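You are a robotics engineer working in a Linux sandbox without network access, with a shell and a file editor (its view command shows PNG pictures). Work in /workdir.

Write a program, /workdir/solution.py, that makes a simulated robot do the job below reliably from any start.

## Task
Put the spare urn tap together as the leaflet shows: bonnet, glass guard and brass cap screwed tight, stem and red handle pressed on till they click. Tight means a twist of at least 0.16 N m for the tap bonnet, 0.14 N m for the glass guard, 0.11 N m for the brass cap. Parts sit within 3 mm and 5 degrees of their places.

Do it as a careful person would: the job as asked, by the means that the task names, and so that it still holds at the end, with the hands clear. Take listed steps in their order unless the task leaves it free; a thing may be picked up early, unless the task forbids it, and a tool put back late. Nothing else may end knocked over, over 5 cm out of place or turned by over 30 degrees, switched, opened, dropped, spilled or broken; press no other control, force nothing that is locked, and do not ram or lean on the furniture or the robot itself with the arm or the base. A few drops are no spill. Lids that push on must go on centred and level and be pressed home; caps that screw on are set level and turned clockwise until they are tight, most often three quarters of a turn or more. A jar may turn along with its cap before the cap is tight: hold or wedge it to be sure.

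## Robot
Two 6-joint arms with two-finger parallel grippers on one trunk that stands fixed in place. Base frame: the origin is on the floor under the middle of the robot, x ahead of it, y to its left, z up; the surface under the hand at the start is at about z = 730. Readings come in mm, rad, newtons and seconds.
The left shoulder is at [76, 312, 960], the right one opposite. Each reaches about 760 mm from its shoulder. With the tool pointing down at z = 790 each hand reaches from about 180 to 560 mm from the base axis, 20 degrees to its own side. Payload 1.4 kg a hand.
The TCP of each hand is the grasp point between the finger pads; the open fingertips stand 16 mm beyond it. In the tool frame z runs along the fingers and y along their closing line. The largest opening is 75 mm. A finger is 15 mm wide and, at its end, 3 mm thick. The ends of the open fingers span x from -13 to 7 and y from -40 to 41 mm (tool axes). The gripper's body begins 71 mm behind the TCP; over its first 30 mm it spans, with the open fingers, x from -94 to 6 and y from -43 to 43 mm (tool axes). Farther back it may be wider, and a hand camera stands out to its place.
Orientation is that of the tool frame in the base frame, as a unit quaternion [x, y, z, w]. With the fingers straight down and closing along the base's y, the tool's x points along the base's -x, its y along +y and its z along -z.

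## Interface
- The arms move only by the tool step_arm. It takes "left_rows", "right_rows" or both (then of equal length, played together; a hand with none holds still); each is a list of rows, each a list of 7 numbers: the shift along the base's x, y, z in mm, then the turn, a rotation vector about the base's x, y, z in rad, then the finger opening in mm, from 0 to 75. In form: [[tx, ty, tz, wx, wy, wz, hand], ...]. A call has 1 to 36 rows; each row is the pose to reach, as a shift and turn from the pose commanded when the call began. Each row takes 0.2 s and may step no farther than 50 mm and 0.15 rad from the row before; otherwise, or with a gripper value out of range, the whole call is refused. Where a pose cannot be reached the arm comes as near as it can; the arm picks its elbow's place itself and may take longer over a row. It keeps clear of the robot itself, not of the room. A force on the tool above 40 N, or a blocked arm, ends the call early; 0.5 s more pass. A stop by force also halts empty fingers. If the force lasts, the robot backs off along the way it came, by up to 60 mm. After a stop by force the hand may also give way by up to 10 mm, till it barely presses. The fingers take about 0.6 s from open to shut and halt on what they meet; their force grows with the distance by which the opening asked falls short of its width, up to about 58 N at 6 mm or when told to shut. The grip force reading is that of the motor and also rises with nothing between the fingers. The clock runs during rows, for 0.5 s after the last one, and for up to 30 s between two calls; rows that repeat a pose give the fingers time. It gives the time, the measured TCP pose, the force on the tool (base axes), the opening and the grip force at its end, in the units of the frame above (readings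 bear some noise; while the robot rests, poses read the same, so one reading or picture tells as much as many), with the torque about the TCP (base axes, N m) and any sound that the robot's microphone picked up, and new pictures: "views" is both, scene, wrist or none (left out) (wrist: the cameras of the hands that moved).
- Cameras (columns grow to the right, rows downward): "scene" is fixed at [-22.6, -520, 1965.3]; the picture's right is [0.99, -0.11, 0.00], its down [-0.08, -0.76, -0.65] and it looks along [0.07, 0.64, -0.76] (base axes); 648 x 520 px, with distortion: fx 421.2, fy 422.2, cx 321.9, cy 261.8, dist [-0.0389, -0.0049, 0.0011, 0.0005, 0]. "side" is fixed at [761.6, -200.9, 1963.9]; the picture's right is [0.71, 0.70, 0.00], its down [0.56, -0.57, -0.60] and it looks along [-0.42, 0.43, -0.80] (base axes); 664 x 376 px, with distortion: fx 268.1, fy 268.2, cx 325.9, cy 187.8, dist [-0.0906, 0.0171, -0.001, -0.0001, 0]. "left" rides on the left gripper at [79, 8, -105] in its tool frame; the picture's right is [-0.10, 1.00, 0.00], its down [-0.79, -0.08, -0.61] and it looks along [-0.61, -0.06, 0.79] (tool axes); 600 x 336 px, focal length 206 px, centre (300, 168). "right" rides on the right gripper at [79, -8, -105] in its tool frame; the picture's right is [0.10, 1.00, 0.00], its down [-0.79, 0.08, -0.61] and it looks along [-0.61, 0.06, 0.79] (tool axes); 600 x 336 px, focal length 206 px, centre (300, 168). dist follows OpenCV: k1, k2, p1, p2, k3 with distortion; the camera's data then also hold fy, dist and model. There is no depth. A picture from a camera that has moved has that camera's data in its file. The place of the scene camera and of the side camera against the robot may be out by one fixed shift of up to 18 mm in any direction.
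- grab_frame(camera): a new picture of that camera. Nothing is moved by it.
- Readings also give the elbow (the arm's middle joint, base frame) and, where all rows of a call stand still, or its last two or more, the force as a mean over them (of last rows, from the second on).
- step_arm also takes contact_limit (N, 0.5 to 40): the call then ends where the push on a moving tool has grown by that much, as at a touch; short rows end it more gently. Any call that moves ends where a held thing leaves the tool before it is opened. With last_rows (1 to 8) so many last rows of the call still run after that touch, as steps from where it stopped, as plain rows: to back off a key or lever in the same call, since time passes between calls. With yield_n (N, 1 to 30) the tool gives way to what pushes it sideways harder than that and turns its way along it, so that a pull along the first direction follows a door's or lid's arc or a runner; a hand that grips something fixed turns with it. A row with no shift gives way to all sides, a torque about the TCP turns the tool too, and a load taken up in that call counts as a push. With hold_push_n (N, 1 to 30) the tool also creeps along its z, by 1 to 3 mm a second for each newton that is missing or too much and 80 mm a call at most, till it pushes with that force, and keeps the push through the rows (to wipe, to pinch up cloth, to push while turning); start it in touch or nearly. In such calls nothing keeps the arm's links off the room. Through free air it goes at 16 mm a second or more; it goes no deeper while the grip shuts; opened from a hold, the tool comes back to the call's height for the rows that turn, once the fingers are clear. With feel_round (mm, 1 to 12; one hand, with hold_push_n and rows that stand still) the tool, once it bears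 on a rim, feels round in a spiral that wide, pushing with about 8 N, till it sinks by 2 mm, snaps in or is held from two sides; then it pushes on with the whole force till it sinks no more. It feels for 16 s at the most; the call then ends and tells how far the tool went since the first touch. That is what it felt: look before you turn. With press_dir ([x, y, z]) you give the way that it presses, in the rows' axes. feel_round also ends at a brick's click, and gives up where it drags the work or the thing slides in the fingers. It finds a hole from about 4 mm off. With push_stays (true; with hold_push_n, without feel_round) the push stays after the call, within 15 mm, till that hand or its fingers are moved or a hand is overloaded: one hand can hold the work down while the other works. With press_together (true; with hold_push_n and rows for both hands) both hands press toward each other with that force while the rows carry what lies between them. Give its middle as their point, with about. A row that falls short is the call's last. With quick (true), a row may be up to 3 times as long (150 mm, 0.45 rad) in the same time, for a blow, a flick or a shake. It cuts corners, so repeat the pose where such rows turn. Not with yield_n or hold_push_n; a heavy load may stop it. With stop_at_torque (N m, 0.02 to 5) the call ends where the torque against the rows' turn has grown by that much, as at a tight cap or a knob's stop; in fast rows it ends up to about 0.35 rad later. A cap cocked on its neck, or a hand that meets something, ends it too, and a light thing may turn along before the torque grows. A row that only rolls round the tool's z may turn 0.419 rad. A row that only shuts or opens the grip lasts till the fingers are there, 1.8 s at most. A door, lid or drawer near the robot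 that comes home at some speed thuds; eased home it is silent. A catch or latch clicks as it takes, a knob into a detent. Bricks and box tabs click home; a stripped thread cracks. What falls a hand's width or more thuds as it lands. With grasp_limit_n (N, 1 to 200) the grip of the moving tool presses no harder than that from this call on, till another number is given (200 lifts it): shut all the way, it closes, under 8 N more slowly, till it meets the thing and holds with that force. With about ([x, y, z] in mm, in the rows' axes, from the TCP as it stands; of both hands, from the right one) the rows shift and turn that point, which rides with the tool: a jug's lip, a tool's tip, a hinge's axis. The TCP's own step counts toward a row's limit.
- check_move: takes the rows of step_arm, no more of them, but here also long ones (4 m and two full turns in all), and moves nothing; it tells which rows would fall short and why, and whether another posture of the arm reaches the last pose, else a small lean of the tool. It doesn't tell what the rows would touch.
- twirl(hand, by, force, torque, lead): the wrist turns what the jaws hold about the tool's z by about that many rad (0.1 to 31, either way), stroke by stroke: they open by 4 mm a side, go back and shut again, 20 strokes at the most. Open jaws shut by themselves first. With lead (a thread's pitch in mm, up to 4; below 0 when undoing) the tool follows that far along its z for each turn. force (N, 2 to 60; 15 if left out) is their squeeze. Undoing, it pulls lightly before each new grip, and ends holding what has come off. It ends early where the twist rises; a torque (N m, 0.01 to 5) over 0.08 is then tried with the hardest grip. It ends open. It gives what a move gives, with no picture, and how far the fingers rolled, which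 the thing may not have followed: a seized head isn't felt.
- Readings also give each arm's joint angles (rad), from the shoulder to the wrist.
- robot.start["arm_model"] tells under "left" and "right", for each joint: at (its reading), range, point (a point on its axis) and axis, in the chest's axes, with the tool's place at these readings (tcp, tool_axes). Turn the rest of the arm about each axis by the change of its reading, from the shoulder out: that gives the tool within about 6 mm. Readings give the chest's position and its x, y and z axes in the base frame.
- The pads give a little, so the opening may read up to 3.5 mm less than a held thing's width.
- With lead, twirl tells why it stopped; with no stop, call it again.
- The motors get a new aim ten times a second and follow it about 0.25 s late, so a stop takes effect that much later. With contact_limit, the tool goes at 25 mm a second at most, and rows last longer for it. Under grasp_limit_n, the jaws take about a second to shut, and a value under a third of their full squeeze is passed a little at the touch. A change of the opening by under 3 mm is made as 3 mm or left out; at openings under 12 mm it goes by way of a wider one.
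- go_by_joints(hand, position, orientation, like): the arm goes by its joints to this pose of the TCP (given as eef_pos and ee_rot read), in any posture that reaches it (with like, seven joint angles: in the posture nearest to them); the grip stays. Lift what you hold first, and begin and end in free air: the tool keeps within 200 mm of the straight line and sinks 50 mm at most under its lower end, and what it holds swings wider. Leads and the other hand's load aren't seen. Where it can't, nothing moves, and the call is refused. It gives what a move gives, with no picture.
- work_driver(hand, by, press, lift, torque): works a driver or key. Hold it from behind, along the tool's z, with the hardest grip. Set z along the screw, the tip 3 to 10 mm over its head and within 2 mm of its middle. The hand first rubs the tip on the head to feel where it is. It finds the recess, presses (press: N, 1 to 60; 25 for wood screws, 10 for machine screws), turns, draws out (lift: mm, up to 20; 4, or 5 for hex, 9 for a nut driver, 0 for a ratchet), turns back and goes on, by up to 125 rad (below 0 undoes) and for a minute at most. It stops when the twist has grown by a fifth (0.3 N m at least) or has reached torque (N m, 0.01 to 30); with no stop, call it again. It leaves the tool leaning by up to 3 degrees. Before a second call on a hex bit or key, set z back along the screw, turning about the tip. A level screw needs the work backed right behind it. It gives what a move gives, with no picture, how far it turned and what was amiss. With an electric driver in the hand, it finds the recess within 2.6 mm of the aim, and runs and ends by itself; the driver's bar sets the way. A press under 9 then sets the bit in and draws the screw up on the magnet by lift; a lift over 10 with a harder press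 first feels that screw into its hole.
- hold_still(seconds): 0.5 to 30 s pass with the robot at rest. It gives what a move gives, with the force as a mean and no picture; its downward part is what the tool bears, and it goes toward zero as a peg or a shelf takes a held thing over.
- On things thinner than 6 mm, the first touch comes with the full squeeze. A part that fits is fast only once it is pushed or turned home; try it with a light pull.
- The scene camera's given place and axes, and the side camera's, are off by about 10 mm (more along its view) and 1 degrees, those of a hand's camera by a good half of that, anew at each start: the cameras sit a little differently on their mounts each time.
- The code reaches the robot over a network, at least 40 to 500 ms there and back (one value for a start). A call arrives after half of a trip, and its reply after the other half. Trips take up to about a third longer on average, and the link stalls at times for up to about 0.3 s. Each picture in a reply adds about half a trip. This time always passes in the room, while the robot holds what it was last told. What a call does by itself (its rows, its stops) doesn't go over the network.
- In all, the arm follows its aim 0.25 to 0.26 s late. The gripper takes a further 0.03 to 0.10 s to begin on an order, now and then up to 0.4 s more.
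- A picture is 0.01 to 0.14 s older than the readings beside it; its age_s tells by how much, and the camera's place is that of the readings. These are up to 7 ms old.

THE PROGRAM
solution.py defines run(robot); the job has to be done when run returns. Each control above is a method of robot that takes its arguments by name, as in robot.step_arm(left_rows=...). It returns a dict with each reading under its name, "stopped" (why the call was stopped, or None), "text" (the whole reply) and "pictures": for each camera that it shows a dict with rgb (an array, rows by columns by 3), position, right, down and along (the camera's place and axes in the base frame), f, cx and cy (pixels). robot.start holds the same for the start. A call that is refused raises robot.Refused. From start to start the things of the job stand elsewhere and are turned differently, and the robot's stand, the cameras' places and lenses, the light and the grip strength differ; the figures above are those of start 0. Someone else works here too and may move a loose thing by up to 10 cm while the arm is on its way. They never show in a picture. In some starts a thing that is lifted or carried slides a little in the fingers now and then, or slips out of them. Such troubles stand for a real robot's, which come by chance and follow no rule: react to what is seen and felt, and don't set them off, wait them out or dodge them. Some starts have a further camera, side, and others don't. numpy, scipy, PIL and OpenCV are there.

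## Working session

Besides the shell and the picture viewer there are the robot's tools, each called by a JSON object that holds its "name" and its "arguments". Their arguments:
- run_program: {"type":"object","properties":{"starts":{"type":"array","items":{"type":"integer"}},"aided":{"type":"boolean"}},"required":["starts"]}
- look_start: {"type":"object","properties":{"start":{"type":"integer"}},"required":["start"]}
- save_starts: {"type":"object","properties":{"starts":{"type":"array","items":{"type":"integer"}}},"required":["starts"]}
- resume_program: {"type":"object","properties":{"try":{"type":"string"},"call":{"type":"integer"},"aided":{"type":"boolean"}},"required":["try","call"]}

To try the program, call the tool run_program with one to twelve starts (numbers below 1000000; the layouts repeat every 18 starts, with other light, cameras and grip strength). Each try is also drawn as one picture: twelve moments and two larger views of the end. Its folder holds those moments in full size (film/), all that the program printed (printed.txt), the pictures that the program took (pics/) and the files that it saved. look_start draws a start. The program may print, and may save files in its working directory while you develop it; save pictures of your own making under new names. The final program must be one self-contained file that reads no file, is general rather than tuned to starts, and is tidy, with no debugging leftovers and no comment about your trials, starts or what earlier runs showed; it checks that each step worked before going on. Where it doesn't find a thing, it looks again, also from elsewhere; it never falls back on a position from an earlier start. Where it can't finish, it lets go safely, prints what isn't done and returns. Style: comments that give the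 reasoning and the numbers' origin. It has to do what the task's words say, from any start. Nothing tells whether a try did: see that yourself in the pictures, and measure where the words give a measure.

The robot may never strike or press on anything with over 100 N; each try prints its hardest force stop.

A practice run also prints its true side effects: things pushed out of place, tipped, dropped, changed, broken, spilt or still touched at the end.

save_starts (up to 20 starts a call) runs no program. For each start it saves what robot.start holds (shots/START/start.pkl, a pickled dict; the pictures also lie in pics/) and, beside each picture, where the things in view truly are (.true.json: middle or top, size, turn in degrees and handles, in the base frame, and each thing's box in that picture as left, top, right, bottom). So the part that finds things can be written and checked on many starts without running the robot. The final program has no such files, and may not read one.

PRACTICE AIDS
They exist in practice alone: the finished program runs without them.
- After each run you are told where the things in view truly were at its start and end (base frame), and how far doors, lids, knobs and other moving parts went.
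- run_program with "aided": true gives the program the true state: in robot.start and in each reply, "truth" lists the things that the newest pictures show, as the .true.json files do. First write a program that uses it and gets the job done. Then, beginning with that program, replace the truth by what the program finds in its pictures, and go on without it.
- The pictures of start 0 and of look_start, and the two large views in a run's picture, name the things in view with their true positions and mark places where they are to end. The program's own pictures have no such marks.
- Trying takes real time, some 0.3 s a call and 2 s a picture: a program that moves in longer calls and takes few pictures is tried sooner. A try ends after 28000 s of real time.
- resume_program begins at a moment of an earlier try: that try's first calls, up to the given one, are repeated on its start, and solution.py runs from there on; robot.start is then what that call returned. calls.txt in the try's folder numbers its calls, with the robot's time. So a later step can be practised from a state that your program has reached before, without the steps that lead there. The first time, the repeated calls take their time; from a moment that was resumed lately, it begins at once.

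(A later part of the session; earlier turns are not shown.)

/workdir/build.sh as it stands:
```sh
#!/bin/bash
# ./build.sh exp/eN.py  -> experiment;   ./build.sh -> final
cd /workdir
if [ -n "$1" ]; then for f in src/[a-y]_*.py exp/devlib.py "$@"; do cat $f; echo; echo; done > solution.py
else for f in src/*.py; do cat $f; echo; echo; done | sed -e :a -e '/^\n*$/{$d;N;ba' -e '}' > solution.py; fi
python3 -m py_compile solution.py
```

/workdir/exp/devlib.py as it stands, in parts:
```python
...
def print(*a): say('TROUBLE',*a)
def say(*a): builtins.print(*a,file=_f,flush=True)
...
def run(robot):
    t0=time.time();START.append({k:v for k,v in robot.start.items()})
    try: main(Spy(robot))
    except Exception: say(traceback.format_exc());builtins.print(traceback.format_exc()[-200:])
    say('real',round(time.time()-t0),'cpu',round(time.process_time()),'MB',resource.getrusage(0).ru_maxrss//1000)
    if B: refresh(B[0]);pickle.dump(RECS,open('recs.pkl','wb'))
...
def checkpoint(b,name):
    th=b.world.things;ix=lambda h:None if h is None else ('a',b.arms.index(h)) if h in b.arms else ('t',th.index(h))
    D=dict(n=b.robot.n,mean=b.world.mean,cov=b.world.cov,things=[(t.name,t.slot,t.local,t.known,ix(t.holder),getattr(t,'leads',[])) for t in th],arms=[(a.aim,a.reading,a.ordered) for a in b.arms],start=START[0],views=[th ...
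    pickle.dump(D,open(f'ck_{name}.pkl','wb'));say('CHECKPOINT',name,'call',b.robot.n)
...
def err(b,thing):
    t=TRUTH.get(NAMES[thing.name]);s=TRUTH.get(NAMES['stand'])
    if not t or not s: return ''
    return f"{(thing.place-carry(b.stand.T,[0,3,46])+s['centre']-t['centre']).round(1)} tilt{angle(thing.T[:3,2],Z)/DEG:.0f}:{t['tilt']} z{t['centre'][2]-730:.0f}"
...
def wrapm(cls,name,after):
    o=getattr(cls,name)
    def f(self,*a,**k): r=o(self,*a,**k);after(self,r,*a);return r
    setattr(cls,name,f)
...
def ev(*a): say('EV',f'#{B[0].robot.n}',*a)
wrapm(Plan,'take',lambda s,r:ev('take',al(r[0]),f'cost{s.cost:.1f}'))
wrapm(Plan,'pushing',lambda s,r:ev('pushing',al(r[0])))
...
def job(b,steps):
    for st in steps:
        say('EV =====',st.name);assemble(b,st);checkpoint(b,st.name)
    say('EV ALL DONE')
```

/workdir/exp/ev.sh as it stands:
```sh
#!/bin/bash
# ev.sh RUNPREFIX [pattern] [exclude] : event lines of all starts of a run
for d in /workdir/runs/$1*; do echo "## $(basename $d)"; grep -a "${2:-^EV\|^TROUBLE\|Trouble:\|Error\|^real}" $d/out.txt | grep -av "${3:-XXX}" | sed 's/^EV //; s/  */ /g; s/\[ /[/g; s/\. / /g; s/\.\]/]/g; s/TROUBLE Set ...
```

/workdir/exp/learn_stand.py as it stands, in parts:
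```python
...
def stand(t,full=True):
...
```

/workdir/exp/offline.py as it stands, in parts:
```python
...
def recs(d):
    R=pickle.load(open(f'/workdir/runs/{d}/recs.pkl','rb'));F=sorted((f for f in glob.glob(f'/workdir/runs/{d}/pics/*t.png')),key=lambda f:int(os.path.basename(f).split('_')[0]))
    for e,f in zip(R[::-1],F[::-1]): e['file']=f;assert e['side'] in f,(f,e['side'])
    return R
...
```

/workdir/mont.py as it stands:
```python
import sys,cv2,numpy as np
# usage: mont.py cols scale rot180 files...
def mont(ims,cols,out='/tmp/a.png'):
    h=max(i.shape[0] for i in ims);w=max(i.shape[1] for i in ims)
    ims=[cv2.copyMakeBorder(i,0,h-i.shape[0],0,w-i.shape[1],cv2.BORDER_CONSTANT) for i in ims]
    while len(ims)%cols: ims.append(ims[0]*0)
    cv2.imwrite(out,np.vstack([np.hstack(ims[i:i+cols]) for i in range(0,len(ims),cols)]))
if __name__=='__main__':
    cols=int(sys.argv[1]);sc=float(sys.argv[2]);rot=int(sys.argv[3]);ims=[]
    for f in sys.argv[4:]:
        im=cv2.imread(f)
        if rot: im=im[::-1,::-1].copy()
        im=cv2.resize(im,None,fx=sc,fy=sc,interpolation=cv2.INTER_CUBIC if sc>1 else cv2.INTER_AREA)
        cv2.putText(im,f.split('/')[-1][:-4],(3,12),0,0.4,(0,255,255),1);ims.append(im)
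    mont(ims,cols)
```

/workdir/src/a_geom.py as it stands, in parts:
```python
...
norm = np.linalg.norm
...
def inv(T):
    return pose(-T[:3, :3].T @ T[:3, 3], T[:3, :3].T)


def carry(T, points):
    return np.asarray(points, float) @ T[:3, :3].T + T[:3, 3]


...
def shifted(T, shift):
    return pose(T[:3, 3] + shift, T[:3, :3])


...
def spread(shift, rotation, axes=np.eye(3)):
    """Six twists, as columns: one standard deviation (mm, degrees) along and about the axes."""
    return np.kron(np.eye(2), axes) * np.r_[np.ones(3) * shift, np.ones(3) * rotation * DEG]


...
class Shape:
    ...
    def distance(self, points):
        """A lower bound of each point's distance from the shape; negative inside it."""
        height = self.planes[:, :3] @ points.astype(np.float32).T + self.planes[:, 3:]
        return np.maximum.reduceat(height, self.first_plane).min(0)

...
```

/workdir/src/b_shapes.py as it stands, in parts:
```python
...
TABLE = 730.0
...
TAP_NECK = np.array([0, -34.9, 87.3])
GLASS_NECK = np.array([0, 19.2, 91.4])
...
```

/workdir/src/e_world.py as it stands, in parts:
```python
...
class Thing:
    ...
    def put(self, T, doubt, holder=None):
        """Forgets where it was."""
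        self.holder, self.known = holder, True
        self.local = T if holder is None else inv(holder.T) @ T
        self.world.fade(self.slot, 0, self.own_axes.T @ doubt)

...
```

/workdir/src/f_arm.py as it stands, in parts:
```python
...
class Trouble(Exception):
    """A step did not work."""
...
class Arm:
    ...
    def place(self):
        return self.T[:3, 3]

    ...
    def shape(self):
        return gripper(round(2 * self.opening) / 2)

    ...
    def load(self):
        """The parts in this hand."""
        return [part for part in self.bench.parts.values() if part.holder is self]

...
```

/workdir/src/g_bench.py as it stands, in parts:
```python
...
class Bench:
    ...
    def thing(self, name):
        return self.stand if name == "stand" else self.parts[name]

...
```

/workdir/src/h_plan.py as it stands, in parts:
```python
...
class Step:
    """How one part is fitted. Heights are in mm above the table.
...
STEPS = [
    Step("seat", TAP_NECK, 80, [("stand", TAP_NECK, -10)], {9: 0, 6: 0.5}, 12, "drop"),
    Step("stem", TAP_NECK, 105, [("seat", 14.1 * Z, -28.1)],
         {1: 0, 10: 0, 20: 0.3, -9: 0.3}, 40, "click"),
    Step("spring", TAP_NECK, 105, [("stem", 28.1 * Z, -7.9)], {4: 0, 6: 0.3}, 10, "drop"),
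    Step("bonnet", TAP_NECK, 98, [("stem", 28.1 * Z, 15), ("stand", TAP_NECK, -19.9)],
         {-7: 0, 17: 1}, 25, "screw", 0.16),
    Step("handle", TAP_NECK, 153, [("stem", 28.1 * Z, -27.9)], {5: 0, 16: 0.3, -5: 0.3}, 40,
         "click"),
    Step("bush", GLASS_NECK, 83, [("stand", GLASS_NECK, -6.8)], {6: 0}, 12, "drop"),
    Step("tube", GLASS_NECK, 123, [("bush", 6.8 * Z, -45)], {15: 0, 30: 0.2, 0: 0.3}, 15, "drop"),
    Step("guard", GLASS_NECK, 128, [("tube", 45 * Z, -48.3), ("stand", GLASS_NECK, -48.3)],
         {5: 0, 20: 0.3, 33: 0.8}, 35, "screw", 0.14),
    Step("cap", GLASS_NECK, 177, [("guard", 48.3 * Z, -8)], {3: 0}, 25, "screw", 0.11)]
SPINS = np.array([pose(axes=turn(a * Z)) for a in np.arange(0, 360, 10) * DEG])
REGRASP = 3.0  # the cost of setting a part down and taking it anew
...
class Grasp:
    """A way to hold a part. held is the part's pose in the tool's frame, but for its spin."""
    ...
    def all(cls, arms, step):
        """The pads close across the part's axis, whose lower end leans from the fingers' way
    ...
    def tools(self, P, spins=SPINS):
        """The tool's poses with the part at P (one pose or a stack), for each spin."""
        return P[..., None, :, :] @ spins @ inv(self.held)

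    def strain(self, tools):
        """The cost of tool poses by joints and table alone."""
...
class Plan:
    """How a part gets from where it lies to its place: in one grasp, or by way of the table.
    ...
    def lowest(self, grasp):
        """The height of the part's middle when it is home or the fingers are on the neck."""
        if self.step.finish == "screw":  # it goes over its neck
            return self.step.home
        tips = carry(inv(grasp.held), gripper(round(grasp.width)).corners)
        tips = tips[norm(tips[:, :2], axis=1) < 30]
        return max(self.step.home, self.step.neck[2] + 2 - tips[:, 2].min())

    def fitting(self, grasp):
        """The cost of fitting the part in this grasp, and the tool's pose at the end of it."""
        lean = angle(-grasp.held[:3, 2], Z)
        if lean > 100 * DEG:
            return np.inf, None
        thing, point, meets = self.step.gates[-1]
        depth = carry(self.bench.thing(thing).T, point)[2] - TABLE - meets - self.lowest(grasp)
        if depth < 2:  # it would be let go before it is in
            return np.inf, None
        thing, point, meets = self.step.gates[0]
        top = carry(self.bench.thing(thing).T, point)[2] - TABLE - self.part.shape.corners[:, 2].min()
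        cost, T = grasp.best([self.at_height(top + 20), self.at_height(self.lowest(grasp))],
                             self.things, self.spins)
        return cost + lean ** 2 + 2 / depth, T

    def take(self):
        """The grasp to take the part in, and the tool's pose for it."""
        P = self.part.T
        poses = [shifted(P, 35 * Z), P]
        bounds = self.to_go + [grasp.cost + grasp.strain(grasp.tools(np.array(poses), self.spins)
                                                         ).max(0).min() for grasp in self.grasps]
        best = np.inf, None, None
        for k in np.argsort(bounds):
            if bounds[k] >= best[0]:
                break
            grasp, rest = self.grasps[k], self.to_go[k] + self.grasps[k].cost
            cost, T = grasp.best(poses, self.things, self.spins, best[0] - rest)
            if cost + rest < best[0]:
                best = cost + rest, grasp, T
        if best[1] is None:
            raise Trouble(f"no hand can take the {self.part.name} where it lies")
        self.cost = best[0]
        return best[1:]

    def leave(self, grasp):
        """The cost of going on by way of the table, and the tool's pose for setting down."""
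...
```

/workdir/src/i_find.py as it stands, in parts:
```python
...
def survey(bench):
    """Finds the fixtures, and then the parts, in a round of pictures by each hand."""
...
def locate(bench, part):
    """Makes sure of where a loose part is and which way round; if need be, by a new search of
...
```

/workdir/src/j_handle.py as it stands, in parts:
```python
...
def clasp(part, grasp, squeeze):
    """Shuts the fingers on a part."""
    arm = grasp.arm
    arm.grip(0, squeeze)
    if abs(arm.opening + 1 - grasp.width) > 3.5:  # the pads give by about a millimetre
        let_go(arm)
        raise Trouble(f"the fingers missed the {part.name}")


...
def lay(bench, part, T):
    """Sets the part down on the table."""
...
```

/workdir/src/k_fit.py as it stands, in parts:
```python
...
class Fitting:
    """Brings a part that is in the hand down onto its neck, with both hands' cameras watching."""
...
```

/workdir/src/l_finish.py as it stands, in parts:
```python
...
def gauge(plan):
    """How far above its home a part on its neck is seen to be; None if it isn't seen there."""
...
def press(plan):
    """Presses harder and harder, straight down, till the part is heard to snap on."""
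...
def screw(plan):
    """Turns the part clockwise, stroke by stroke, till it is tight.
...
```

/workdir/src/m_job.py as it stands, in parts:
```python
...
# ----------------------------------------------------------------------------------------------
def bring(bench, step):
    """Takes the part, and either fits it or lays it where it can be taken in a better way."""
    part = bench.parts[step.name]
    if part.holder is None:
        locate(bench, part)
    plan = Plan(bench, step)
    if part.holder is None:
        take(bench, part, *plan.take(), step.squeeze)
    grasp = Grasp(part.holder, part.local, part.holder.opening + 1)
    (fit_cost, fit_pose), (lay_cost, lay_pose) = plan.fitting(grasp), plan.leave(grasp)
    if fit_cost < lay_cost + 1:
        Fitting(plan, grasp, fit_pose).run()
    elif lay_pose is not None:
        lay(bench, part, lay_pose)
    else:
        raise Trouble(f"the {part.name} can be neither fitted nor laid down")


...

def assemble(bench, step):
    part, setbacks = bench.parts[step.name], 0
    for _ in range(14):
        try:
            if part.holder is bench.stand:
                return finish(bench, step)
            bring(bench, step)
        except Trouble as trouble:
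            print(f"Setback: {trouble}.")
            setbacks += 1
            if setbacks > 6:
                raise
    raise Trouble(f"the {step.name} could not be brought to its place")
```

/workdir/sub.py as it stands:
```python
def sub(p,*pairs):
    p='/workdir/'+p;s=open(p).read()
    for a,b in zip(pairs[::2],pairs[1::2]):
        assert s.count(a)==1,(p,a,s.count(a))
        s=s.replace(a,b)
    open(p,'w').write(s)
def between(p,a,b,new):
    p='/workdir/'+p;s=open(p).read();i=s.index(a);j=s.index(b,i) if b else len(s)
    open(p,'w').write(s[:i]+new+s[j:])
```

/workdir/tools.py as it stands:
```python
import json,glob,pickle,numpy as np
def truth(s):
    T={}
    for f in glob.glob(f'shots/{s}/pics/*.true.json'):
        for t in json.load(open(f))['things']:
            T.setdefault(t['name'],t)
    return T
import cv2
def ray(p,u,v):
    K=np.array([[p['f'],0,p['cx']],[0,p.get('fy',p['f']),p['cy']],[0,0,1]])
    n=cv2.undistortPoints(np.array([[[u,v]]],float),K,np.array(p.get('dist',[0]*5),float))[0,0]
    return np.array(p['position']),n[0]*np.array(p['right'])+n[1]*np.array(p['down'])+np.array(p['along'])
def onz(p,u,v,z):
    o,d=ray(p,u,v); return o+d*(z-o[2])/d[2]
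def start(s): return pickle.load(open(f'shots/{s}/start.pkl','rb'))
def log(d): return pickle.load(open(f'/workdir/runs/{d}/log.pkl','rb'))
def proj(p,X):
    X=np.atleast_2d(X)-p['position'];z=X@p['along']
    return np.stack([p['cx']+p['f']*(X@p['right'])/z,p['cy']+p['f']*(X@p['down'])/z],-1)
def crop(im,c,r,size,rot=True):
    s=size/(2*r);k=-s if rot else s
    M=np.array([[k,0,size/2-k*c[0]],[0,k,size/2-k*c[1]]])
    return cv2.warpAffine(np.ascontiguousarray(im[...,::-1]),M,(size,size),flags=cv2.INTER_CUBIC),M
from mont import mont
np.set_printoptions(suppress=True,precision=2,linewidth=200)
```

View /workdir/runs/016_start8/film.png

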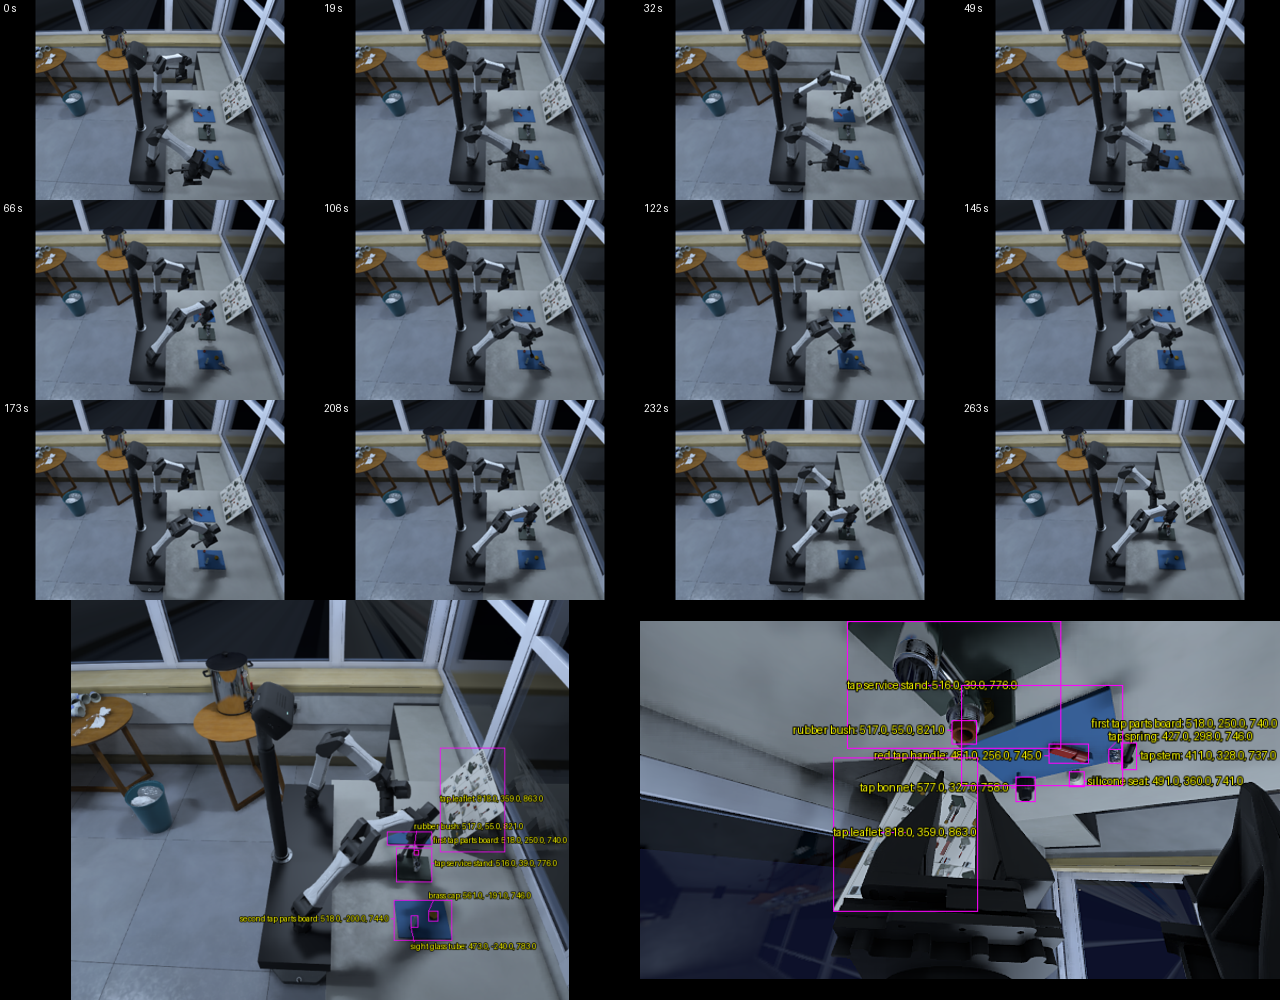

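```bash
cd /workdir && python3 - <<'E'
import pickle,glob
for d in ['016_start8','013_start8','016_start3']:
    R=pickle.load(open(f'runs/{d}/recs.pkl','rb'));last=None;print(d,R[-1]['n'])
    for r in R:
        t=r['truth'].get('glass guard');b=r['truth'].get('second tap parts board')
        k=t and (t['centre'],t['yaw'],t['tilt'],b and b['centre'],b and b['yaw'])
        if k!=last: print('  ',r['n'],k);last=k
print(R[-1]['truth']['glass guard'])
exec(open('tools.py').read())
import numpy as np
for s in range(18):
    t=truth(s);t=t if isinstance(t,dict) else {x['name']:x for x in t}
    g=t['glass guard'];c=np.array(t['sight glass tube']['centre'])+[45,40,0]
    print(s,'guard rel board',(np.array(g['centre'])-c)[:2],'z',g['centre'][2],'yaw',g['yaw'],'tilt',g['tilt'],'| bush',(np.array(t['rubber bush']['centre'])-c)[:2],t['rubber bush']['tilt'],'| cap',(np.array(t['brass cap']['centre'])-c)[:2],t['brass cap']['tilt'])
E
```

```text
016_start8 151
   3 ([607.0, -267.0, 751.0], -42.0, 93, [518.0, -200.0, 744.0], -90.0)
   72 ([594.0, -1235.0, 14.0], -2.0, 92, [518.0, -200.0, 744.0], -90.0)
013_start8 242
   3 ([607.0, -267.0, 751.0], -42.0, 93, [518.0, -200.0, 744.0], -90.0)
016_start3 104
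   3 ([666.0, -88.0, 750.0], 154.0, 90, None, None)
   9 ([666.0, -88.0, 750.0], 154.0, 90, [568.0, -150.0, 744.0], -90.0)
   71 ([664.0, -86.0, 750.0], 153.0, 90, [568.0, -150.0, 744.0], -90.0)
{'name': 'glass guard', 'centre': [664.0, -86.0, 750.0], 'size': [31.0, 31.0, 97.0], 'yaw': 153.0, 'tilt': 90, 'foot_top_z': [731.0, 769.0]}
0 guard rel board [39. 78.] z 750.0 yaw -45.0 tilt 90 | bush [-88.  64.] 0 | cap [ -2. -21.] 0
1 guard rel board [-10.  92.] z 749.0 yaw 34.0 tilt 98 | bush [  9. -18.] 0 | cap [-96.  43.] 0
2 guard rel board [ -6. -90.] z 748.0 yaw -77.0 tilt 98 | bush [68. -5.] 0 | cap [102.  69.] 24
3 guard rel board [98. 62.] z 750.0 yaw 154.0 tilt 90 | bush [-45.  20.] 0 | cap [ 48. -46.] 0
4 guard rel board [ 94. -53.] z 750.0 yaw -165.0 tilt 90 | bush [64.  2.] 0 | cap [-66.  66.] 0
5 guard rel board [-85. -30.] z 750.0 yaw -32.0 tilt 90 | bush [ 19. -47.] 0 | cap [-69.  45.] 0
6 guard rel board [-14.  45.] z 752.0 yaw -54.0 tilt 92 | bush [-15.  -8.] 0 | cap [-92. -63.] 0
7 guard rel board [17. 55.] z 750.0 yaw -153.0 tilt 90 | bush [-55.   6.] 0 | cap [75. 16.] 0
8 guard rel board [ 89. -67.] z 751.0 yaw -42.0 tilt 93 | bush [-45.  63.] 0 | cap [43.  9.] 0
9 guard rel board [-87.  16.] z 750.0 yaw 76.0 tilt 90 | bush [-22.  43.] 0 | cap [-19.  90.] 20
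10 guard rel board [-41.  28.] z 752.0 yaw -27.0 tilt 92 | bush [-31. -89.] 34 | cap [-87. -71.] 0
11 guard rel board [ 89. -15.] z 752.0 yaw 79.0 tilt 93 | bush [ 22. -59.] 0 | cap [23. 25.] 0
12 guard rel board [93. 10.] z 750.0 yaw 120.0 tilt 90 | bush [ 20. -69.] 0 | cap [ 36. -21.] 0
13 guard rel board [  81. -196.] z 744.0 yaw -78.0 tilt 92 | bush [  0. -92.] 90 | cap [61. 40.] 0
14 guard rel board [  2. -69.] z 750.0 yaw -162.0 tilt 90 | bush [  8. -10.] 0 | cap [-108.   65.] 23
15 guard rel board [ -3. -67.] z 752.0 yaw 10.0 tilt 92 | bush [58. 22.] 0 | cap [-4. 74.] 0
16 guard rel board [89.  5.] z 751.0 yaw -94.0 tilt 94 | bush [-31.  25.] 0 | cap [-96. -80.] 21
17 guard rel board [  49. -163.] z 744.0 yaw 112.0 tilt 92 | bush [-65.   9.] 0 | cap [-34.  74.] 0
```

```bash
cd /workdir && ls *.png /tmp/*.png 2>/dev/null | head -20; ls runs | head -8; ls runs/001_start0/pics | head -20
```

```text
/tmp/a.png
/tmp/bonnet.png
/tmp/bush.png
/tmp/cap.png
/tmp/guard.png
/tmp/handle.png
/tmp/seat.png
/tmp/spring.png
/tmp/stem.png
002_start0
003_start0
003_start13
003_start2
003_start4
003_start7
003_start9
004_start0ls: cannot access 'runs/001_start0/pics': No such file or directory
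```

```bash
cd /workdir && ls runs/002_start0 runs/002_start0/pics | head -50 | tr '\n' ' '; cat exp/e1.py | head -30
```

```text
runs/002_start0: calls.txt film.png log.pkl printed.txt solution.py def run(robot):
    print([a for a in dir(robot) if not a.startswith('_')])
    print(robot.start['truth'])
    L=Arm(robot,'left');R=Arm(robot,'right')
    r=L.go([560,350,950],ori(0,35),views='wrist')
    print(r['text'][:1500]); print([k for k in r])
    for y in (480,400,320,240):
        L.go([720,y,930],ori(0,50),views='wrist')
    for y in (240,320,400,480):
        L.go([675,y,850],ori(0,50),views='wrist')
    L.go([480,330,850],ori(0,25),views='wrist')
    L.go([450,170,840],ori(0,25),views='wrist')
    L.go([600,190,820],ori(0,35),views='wrist')
    L.go([540,30,900],ori(-30,35),views='wrist')
    L.go([540,0,860],ori(-30,25),views='wrist')
    L.go([300,400,950],ori(0,0),views='wrist')
    R.go([520,-200,920],ori(0,25),views='wrist')
    R.go([590,-130,830],ori(0,35),views='wrist')
    R.go([450,-136,810],ori(0,25),views='wrist')
    R.go([450,-136,880],ori(0,25),views='wrist')
    R.go([490,15,860],ori(0,50),views='wrist')
    r=robot.grab_frame(camera='right');print(r['text'],[k for k in r])
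    r=robot.check_move(right_rows=[[300,0,0,0,0,0,75]]);print(r)
    save()ls: cannot access 'runs/002_start0/pics': No such file or directory
```

```bash
cd /workdir && export OMP_NUM_THREADS=1; cat > /tmp/t.py <<'E'
exec(open('/workdir/exp/offline.py').read())
best=[]
for d,c in (('013_start3',(852,378,863)),('016_start10',(816,373,863)),('013_start10',(816,373,863)),('012_start8',(818,359,863)),('012_start10',(816,373,863))):
    for r in recs(d):
        l=carry(inv(r['T']),np.array(c,float)-[20,0,40])
        if l[2]>0 and abs(l[0]/l[2])<0.7 and -0.8<l[1]/l[2]<0.1: best.append((norm(l),r['file'],l))
best.sort(key=lambda x:x[0])
for b in best[:5]: print(b)
im=cv2.imread(best[0][1])[::-1,::-1];cv2.imwrite('/tmp/a.png',cv2.resize(im,None,fx=2.2,fy=2.2,interpolation=cv2.INTER_CUBIC))
E
python3 /tmp/t.py
```

```text
(np.float64(319.394902084237), '/workdir/runs/013_start10/pics/355_left.png', array([128.28,  24.26, 291.49]))
(np.float64(337.10969163248075), '/workdir/runs/013_start10/pics/338_left.png', array([130.27,  19.99, 310.28]))
(np.float64(355.7320074404653), '/workdir/runs/013_start3/pics/411_left.png', array([-21.64,  28.17, 353.95]))
(np.float64(356.79707372364726), '/workdir/runs/013_start3/pics/314_left.png', array([-20.34,  25.54, 355.3 ]))
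(np.float64(567.1034619559938), '/workdir/runs/016_start10/pics/464_left.png', array([264.05, -29.33, 501.02]))
```

View /tmp/a.png

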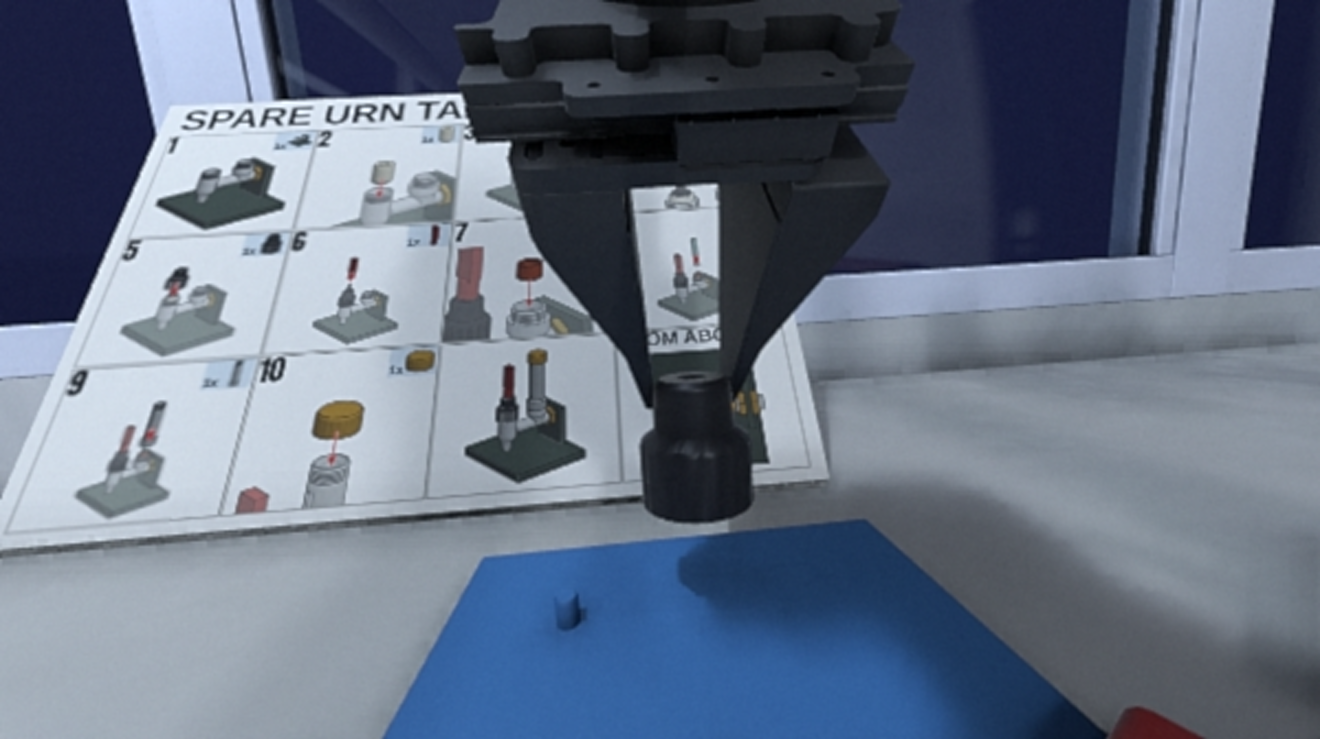

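```bash
cd /workdir && python3 - <<'E'
from sub import *
sub('src/h_plan.py','Step("handle", TAP_NECK, 153,','Step("handle", TAP_NECK, 147,','Step("bush", GLASS_NECK, 83, [("stand", GLASS_NECK, -6.8)], {6: 0}, 12,','Step("bush", GLASS_NECK, 91, [("stand", GLASS_NECK, -6.8)], {6: 0}, 5,',
'Step("tube", GLASS_NECK, 123,','Step("tube", GLASS_NECK, 132,','Step("guard", GLASS_NECK, 128,','Step("guard", GLASS_NECK, 129,','Step("cap", GLASS_NECK, 177,','Step("cap", GLASS_NECK, 175,',
'''SPINS = np.array''','''HOMES = {"stand": 0, **{step.name: step.home for step in STEPS}}
SPINS = np.array''',
'''        depth = carry(self.bench.thing(thing).T, point)[2] - TABLE - meets - self.lowest(grasp)''','''        depth = HOMES[thing] + point[2] - meets - self.lowest(grasp)''',
'''        thing, point, meets = self.step.gates[0]
        top = carry(self.bench.thing(thing).T, point)[2] - TABLE - self.part.shape.corners[:, 2].min()
''','''        thing, point, _ = self.step.gates[0]
        top = HOMES[thing] + point[2] - self.part.shape.corners[:, 2].min()
''',
'''    def take(self):
        """The grasp to take the part in, and the tool's pose for it."""
        P = self.part.T
        poses = [shifted(P, 35 * Z), P]
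        bounds = self.to_go + [grasp.cost + grasp.strain(grasp.tools(np.array(poses), self.spins)
                                                         ).max(0).min() for grasp in self.grasps]
''','''    def take(self, to_lay=False):
        """The grasp to take the part in, and the tool's pose for it."""
        poses = np.array([shifted(self.part.T, 35 * Z), self.part.T])
        to_go = (self.rest_costs + self.worth).min(1) if to_lay else self.to_go
        bounds = to_go + [grasp.cost + grasp.strain(grasp.tools(poses, self.spins)).max(0).min()
                          for grasp in self.grasps]
''','''self.grasps[k], self.to_go[k] + self''','''self.grasps[k], to_go[k] + self''')
sub('src/j_handle.py','''    if abs(arm.opening + 1 - grasp.width) > 3.5:  # the pads give by about a millimetre''','''    if not 0.7 * grasp.width - 1 < arm.opening < grasp.width + 2.5:  # pads and rubber give''')
between('src/m_job.py','def bring(','def assemble(','''def bring(bench, step, to_lay=False):
    """Takes the part, and either fits it or lays it where it can be taken in a better way."""
    part = bench.parts[step.name]
    if part.holder is None:
        locate(bench, part)
    plan = Plan(bench, step)
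    if part.holder is None:
        take(bench, part, *plan.take(to_lay), step.squeeze)
    grasp = Grasp(part.holder, part.local, part.holder.opening + 1)
    (fit_cost, fit_pose), (lay_cost, lay_pose) = plan.fitting(grasp), plan.leave(grasp)
    if fit_cost < lay_cost + 1 and not to_lay:
        Fitting(plan, grasp, fit_pose).run()
    elif lay_pose is not None:
        lay(bench, part, lay_pose)
    else:
        raise Trouble(f"the {part.name} can be neither fitted nor laid down")


def finish(bench, step):
    """Brings a part that is on its neck home, and checks that it is."""
    plan = Plan(bench, step)
    part, high = plan.part, gauge(plan)
    if high is None:
        part.leads = [part.place * [1, 1, 0] + (TABLE + 20) * Z]
        part.holder, part.known = None, False
        raise Trouble(f"the {step.name} is not on its neck")
    if step.finish == "click":
        press(plan)
    else:
        if step.finish == "screw":
            screw(plan)
            high = gauge(plan) or 0
        if high > 3:
            raise Trouble(f"the {step.name} sits {high:.0f} mm too high")
    part.put(shifted(part.T, (bench.stand.place[2] + step.home - part.place[2]) * Z),
             spread(0.4, 0.7), bench.stand)


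def put_aside(bench, step):
    """Moves a part off its board. The light board gives a little whenever a part is taken from
    it, and that is enough to set the guard rolling over its edge and off the table."""
    part = bench.parts[step.name]
    for _ in range(4):
        try:
            if part.holder is None and part.known and all(
                    board.shape.distance(carry(inv(board.T) @ part.T, part.shape.corners)).min() > 6
                    for board in bench.boards):
                return
            bring(bench, step, to_lay=True)
        except Trouble as trouble:
            print(f"Setback: {trouble}.")


''')
sub('exp/devlib.py',"        say('EV =====',st.name);","        if st.name=='bush': say('EV ===== aside');put_aside(b,STEPS[7]);checkpoint(b,'aside')\n        say('EV =====',st.name);",
"wrapm(Plan,'take',lambda s,r:","wrapm(Plan,'take',lambda s,r,*a:")
E
cat > exp/e10.py <<'E'
def main(robot):
    b=Bench(robot);survey(b);say([(n,err(b,p) if p.known else None) for n,p in b.parts.items()])
    checkpoint(b,'survey')
    job(b,STEPS[5:])
E
./build.sh exp/e10.py
```

```text
(no output)
```

{"name": "run_program", "arguments": {"starts": [3,8,11], "aided": true}}

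```text
start 3: the program ran to its end; ended at 734 s after 504 calls; force stops 0; side effects: none; picture: runs/017_start3/film.png
truly, at the start (base frame, mm): tap service stand middle [511.0, 105.0, 776.0], turned 24.0 degrees; silicone seat middle [559.0, 245.0, 752.0], turned -73.0 degrees; rubber bush middle [523.0, -130.0, 745.0], turned -70.0 degrees; sight glass tube middle [523.0, -190.0, 783.0], turned -90.0 degrees; tap stem middle [532.0, 347.0, 745.0], turned -157.0 degrees; tap bonnet middle [661.0, 279.0, 758.0], turned 31.0 degrees; red tap handle middle [481.0, 352.0, 745.0], turned 123.0 degrees; glass guard middle [666.0, -88.0, 750.0], turned 154.0 degrees; brass cap middle [616.0, -196.0, 746.0], turned -145.0 degrees; first tap parts board middle [568.0, 300.0, 740.0], turned -90.0 degrees
truly, at the end (base frame, mm): tap service stand middle [511.0, 105.0, 776.0], turned 24.0 degrees; silicone seat middle [559.0, 245.0, 752.0], turned -73.0 degrees; tap spring middle [581.0, 342.0, 746.0], turned 141.0 degrees; sight glass tube middle [504.0, 120.0, 862.0], turned -56.0 degrees; tap stem middle [532.0, 347.0, 745.0], turned -157.0 degrees; tap bonnet middle [661.0, 279.0, 758.0], turned 31.0 degrees; red tap handle middle [481.0, 352.0, 745.0], turned 123.0 degrees; glass guard middle [504.0, 119.0, 860.0], turned 171.0 degrees; brass cap middle [504.0, 119.0, 906.0], turned -128.0 degrees; first tap parts board middle [568.0, 300.0, 740.0], turned -90.0 degrees; second tap parts board middle [568.0, -150.0, 744.0], turned -90.0 degrees

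start 8: the program ran to its end; ended at 920 s after 564 calls; force stops 0; side effects: none; picture: runs/017_start8/film.png
truly, at the start (base frame, mm): tap service stand middle [516.0, 39.0, 776.0], turned -2.0 degrees; silicone seat middle [491.0, 360.0, 741.0], turned -179.0 degrees; tap spring middle [427.0, 298.0, 746.0], turned 77.0 degrees; rubber bush middle [473.0, -137.0, 745.0], turned 77.0 degrees; sight glass tube middle [473.0, -240.0, 783.0], turned -90.0 degrees; tap stem middle [411.0, 328.0, 737.0], turned -45.0 degrees; tap bonnet middle [577.0, 327.0, 758.0], turned 84.0 degrees; red tap handle middle [481.0, 256.0, 745.0], turned 38.0 degrees; glass guard middle [607.0, -267.0, 751.0], turned -42.0 degrees; brass cap middle [561.0, -191.0, 746.0], turned -78.0 degrees; second tap parts board middle [518.0, -200.0, 744.0], turned -90.0 degrees; first tap parts board middle [518.0, 250.0, 740.0], turned -90.0 degrees
truly, at the end (base frame, mm): tap service stand middle [517.0, 40.0, 776.0], turned -3.0 degrees; sight glass tube middle [518.0, 56.0, 862.0], turned -65.0 degrees; tap stem middle [411.0, 328.0, 737.0], turned -45.0 degrees; tap bonnet middle [577.0, 327.0, 758.0], turned 84.0 degrees; red tap handle middle [481.0, 256.0, 745.0], turned 38.0 degrees; glass guard middle [518.0, 56.0, 860.0], turned 116.0 degrees; brass cap middle [518.0, 56.0, 906.0], turned -50.0 degrees; first tap parts board middle [518.0, 250.0, 740.0], turned -90.0 degrees; second tap parts board middle [518.0, -200.0, 744.0], turned -90.0 degrees

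start 11: the program ran to its end; ended at 895 s after 586 calls; force stops 0; side effects: none; picture: runs/017_start11/film.png
truly, at the start (base frame, mm): tap service stand middle [566.0, -42.0, 776.0], turned -32.0 degrees; silicone seat middle [591.0, 271.0, 752.0], turned -75.0 degrees; tap spring middle [493.0, 259.0, 746.0], turned -91.0 degrees; rubber bush middle [543.0, -316.0, 745.0], turned -84.0 degrees; sight glass tube middle [476.0, -297.0, 783.0], turned -85.0 degrees; tap stem middle [544.0, 237.0, 745.0], turned -67.0 degrees; tap bonnet middle [515.0, 127.0, 758.0], turned -104.0 degrees; red tap handle middle [585.0, 222.0, 745.0], turned 128.0 degrees; glass guard middle [610.0, -272.0, 752.0], turned 79.0 degrees; brass cap middle [544.0, -232.0, 746.0], turned -121.0 degrees; first tap parts board middle [512.0, 201.0, 740.0], turned -87.0 degrees; second tap parts board middle [517.0, -253.0, 744.0], turned -85.0 degrees
truly, at the end (base frame, mm): tap service stand middle [566.0, -41.0, 776.0], turned -32.0 degrees; silicone seat middle [591.0, 271.0, 752.0], turned -75.0 degrees; sight glass tube middle [574.0, -28.0, 862.0], turned -57.0 degrees; tap stem middle [544.0, 237.0, 745.0], turned -67.0 degrees; tap bonnet middle [515.0, 127.0, 758.0], turned -104.0 degrees; red tap handle middle [585.0, 222.0, 745.0], turned 128.0 degrees; glass guard middle [574.0, -28.0, 860.0], turned 131.0 degrees; brass cap middle [574.0, -28.0, 906.0], turned -114.0 degrees; first tap parts board middle [512.0, 201.0, 740.0], turned -87.0 degrees; second tap parts board middle [517.0, -253.0, 744.0], turned -85.0 degrees; tap leaflet middle [778.0, 301.0, 863.0], turned -78.0 degrees
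```

```bash
cd /workdir && exp/ev.sh 017 | grep -v "descend True" | awk '!(/gauge|sits/ && ++c[$2 $3 $4]>2)' | cut -c1-100; grep -a "heard" runs/017*/out.txt | sed 's/  */ /g' | cut -c1-60,120-260
```

```text
## 017_start11
===== aside
#52 located [611 -276 751] [-0.4 -1.9 -1.1] tilt92:93 z22
#52 take r a128 [2 0 5] w25 cost6.0
#83 laid
===== bush
#88 located [544 -321 743] [-0.6 -2.9 -2.9] tilt1:0 z15
#88 take r a38 [2 0 18] w20 cost3.6
#110 observer 224 r a37 [-0 -0 17] w17
#135 entered h95.5 true(1,-0,z96 yaw-76 tilt1)
#138 gauge -0.3 true(-1,-0,z91 yaw-76 tilt0)
===== tube
#142 located [476 -299 783] [-1.1 -0.8 -0.5] tilt0:0 z53
#142 take r a38 [8 0 20] w12 cost1.4
#164 observer 225 r a37 [7 0 20] w13
#192 entered h132.4 true(0,0,z133 yaw-25 tilt0)
#195 gauge 0.3 true(0,0,z132 yaw-25 tilt0)
===== guard
#200 located [296 173 744] [-1 0.7 -0.8] tilt91:92 z14
#200 take l a60 [3 0 11] w25 cost2.0
#227 observer 224 l a58 [2 0 10] w25
#278 entered h141.2 true(0,0,z142 yaw162 tilt0)
#295 descend False h137.1 gate139.7 until127.0 F7.0
#319 descend False h135.5 gate139.7 until127.0 F7.4
#345 descend False h137.0 gate139.7 until127.0 F6.9
#366 descend False h133.8 gate139.7 until127.0 F8.2
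#371 entered h135.4 true(-0,-1,z136 yaw162 tilt0)
#374 gauge 6.6 true(-0,-1,z136 yaw162 tilt0)
#374 turning r a60 [3 0 11] w25 12
#454 screwed
#455 gauge -0.0 true(-0,-1,z130 yaw163 tilt0)
===== cap
#459 located [545 -235 746] [-0.1 -0.6 -0.9] tilt1:0 z16
#459 take r a45 [1 0 10] w31 cost1.5
#483 observer 221 r a47 [2 -0 11] w32
#502 descend False h180.2 gate185.5 until173.0 F6.1
#506 entered h181.1 true(-0,-1,z182 yaw-82 tilt0)
#509 gauge 6.1 true(-0,-1,z182 yaw-82 tilt0)
#509 turning r a68 [1 0 9] w31 12
#585 screwed
#586 gauge 0.8 true(-0,-1,z176 yaw-82 tilt0)
ALL DONE
real 958 cpu 69 MB 319
## 017_start3
===== aside
#52 located [668 -93 751] [-0.2 -2 0.5] tilt90:90 z20
#52 take r a-45 [-5 0 12] w25 cost6.4
#81 laid
===== bush
#85 located [524 -135 746] [-1.2 -2 0.4] tilt1:0 z15
#85 take r a38 [2 0 18] w20 cost3.4
#106 observer 224 r a37 [2 -0 18] w18
#127 entered h93.4 true(-0,0,z94 yaw-60 tilt3)
#130 gauge -0.8 true(-1,-1,z91 yaw-60 tilt0)
===== tube
#134 located [524 -195 783] [-1 -1.7 -0.4] tilt0:0 z53
#134 take r a45 [9 0 19] w12 cost1.5
#158 observer 223 r a46 [8 0 18] w13
#181 entered h131.7 true(1,-0,z132 yaw-80 tilt0)
#184 gauge 0.1 true(1,-0,z132 yaw-80 tilt0)
===== guard
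#188 located [295 175 746] [-3.1 3.4 1.8] tilt87:92 z14
#188 take l a52 [2 0 11] w25 cost1.9
#211 observer 225 l a52 [1 0 15] w25
#262 entered h142.7 true(-1,-1,z144 yaw147 tilt0)
#276 descend False h134.5 gate139.7 until127.0 F10.0
#281 entered h135.4 true(-1,-1,z136 yaw146 tilt0)
#284 gauge 5.9 true(-1,-1,z136 yaw146 tilt0)
#284 turning l a38 [2 0 12] w25 12
#363 screwed
#364 gauge 1.0 true(-1,-1,z130 yaw147 tilt0)
===== cap
#368 located [617 -202 746] [-1.3 -3.1 -0.8] tilt1:0 z16
#368 take r a45 [1 0 10] w31 cost1.6
#390 observer 224 r a47 [2 0 11] w32
#410 descend False h179.6 gate185.4 until173.0 F8.0
#414 entered h180.7 true(-0,0,z182 yaw-138 tilt0)
#417 gauge 6.9 true(-0,0,z182 yaw-138 tilt0)
#417 turning l a38 [0 0 10] w31 12
#503 screwed
#504 gauge 0.5 true(-1,-1,z176 yaw-152 tilt0)
ALL DONE
real 764 cpu 70 MB 344
## 017_start8
===== aside
#52 located [605 -271 753] [-2.9 -1.9 1.8] tilt94:93 z21
#52 take r a128 [2 0 5] w25 cost5.4
#85 laid
===== bush
#90 located [472 -141 745] [-1.9 -1.3 -0 ] tilt1:0 z15
#90 take r a30 [2 0 19] w20 cost3.1
#112 observer 225 r a30 [3 -0 19] w17
#141 entered h91.1 true(1,1,z96 yaw106 tilt22)
#144 gauge 2.2 true(-1,-1,z95 yaw109 tilt30)
===== tube
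#148 located [472 -244 784] [-1.4 -1.9 0.2] tilt2:0 z53
#148 take r a38 [8 0 20] w12 cost1.4
#171 observer 226 r a39 [8 0 19] w13
#198 entered h132.3 true(1,-0,z133 yaw-63 tilt0)
#201 gauge -0.0 true(0,-0,z132 yaw-62 tilt0)
===== guard
#205 located [300 171 744] [-0.1 1.4 -0.7] tilt93:92 z14
#205 take l a60 [3 0 11] w25 cost2.1
#229 observer 226 l a59 [3 0 11] w25
#274 entered h143.9 true(2,-1,z144 yaw134 tilt1)
#287 descend False h132.6 gate139.7 until127.0 F10.8
#293 entered h135.7 true(0,-0,z136 yaw135 tilt0)
#296 gauge 6.0 true(0,-0,z137 yaw135 tilt0)
#296 turning l a38 [2 0 12] w25 12
#416 screwed
#417 gauge 1.6 true(0,-0,z130 yaw119 tilt0)
===== cap
#421 located [559 -196 746] [-0.9 -1.6 -0.6] tilt2:0 z16
#421 take r a45 [1 0 10] w31 cost1.5
#445 observer 221 r a47 [3 0 10] w32
#468 descend False h177.0 gate185.4 until173.0 F11.7
#475 entered h180.4 true(0,-0,z182 yaw-46 tilt0)
#478 gauge 6.7 true(0,-0,z182 yaw-46 tilt0)
#478 turning l a45 [1 0 10] w31 12
#563 screwed
#564 gauge 1.2 true(0,-0,z176 yaw-47 tilt0)
ALL DONE
real 937 cpu 69 MB 319
```

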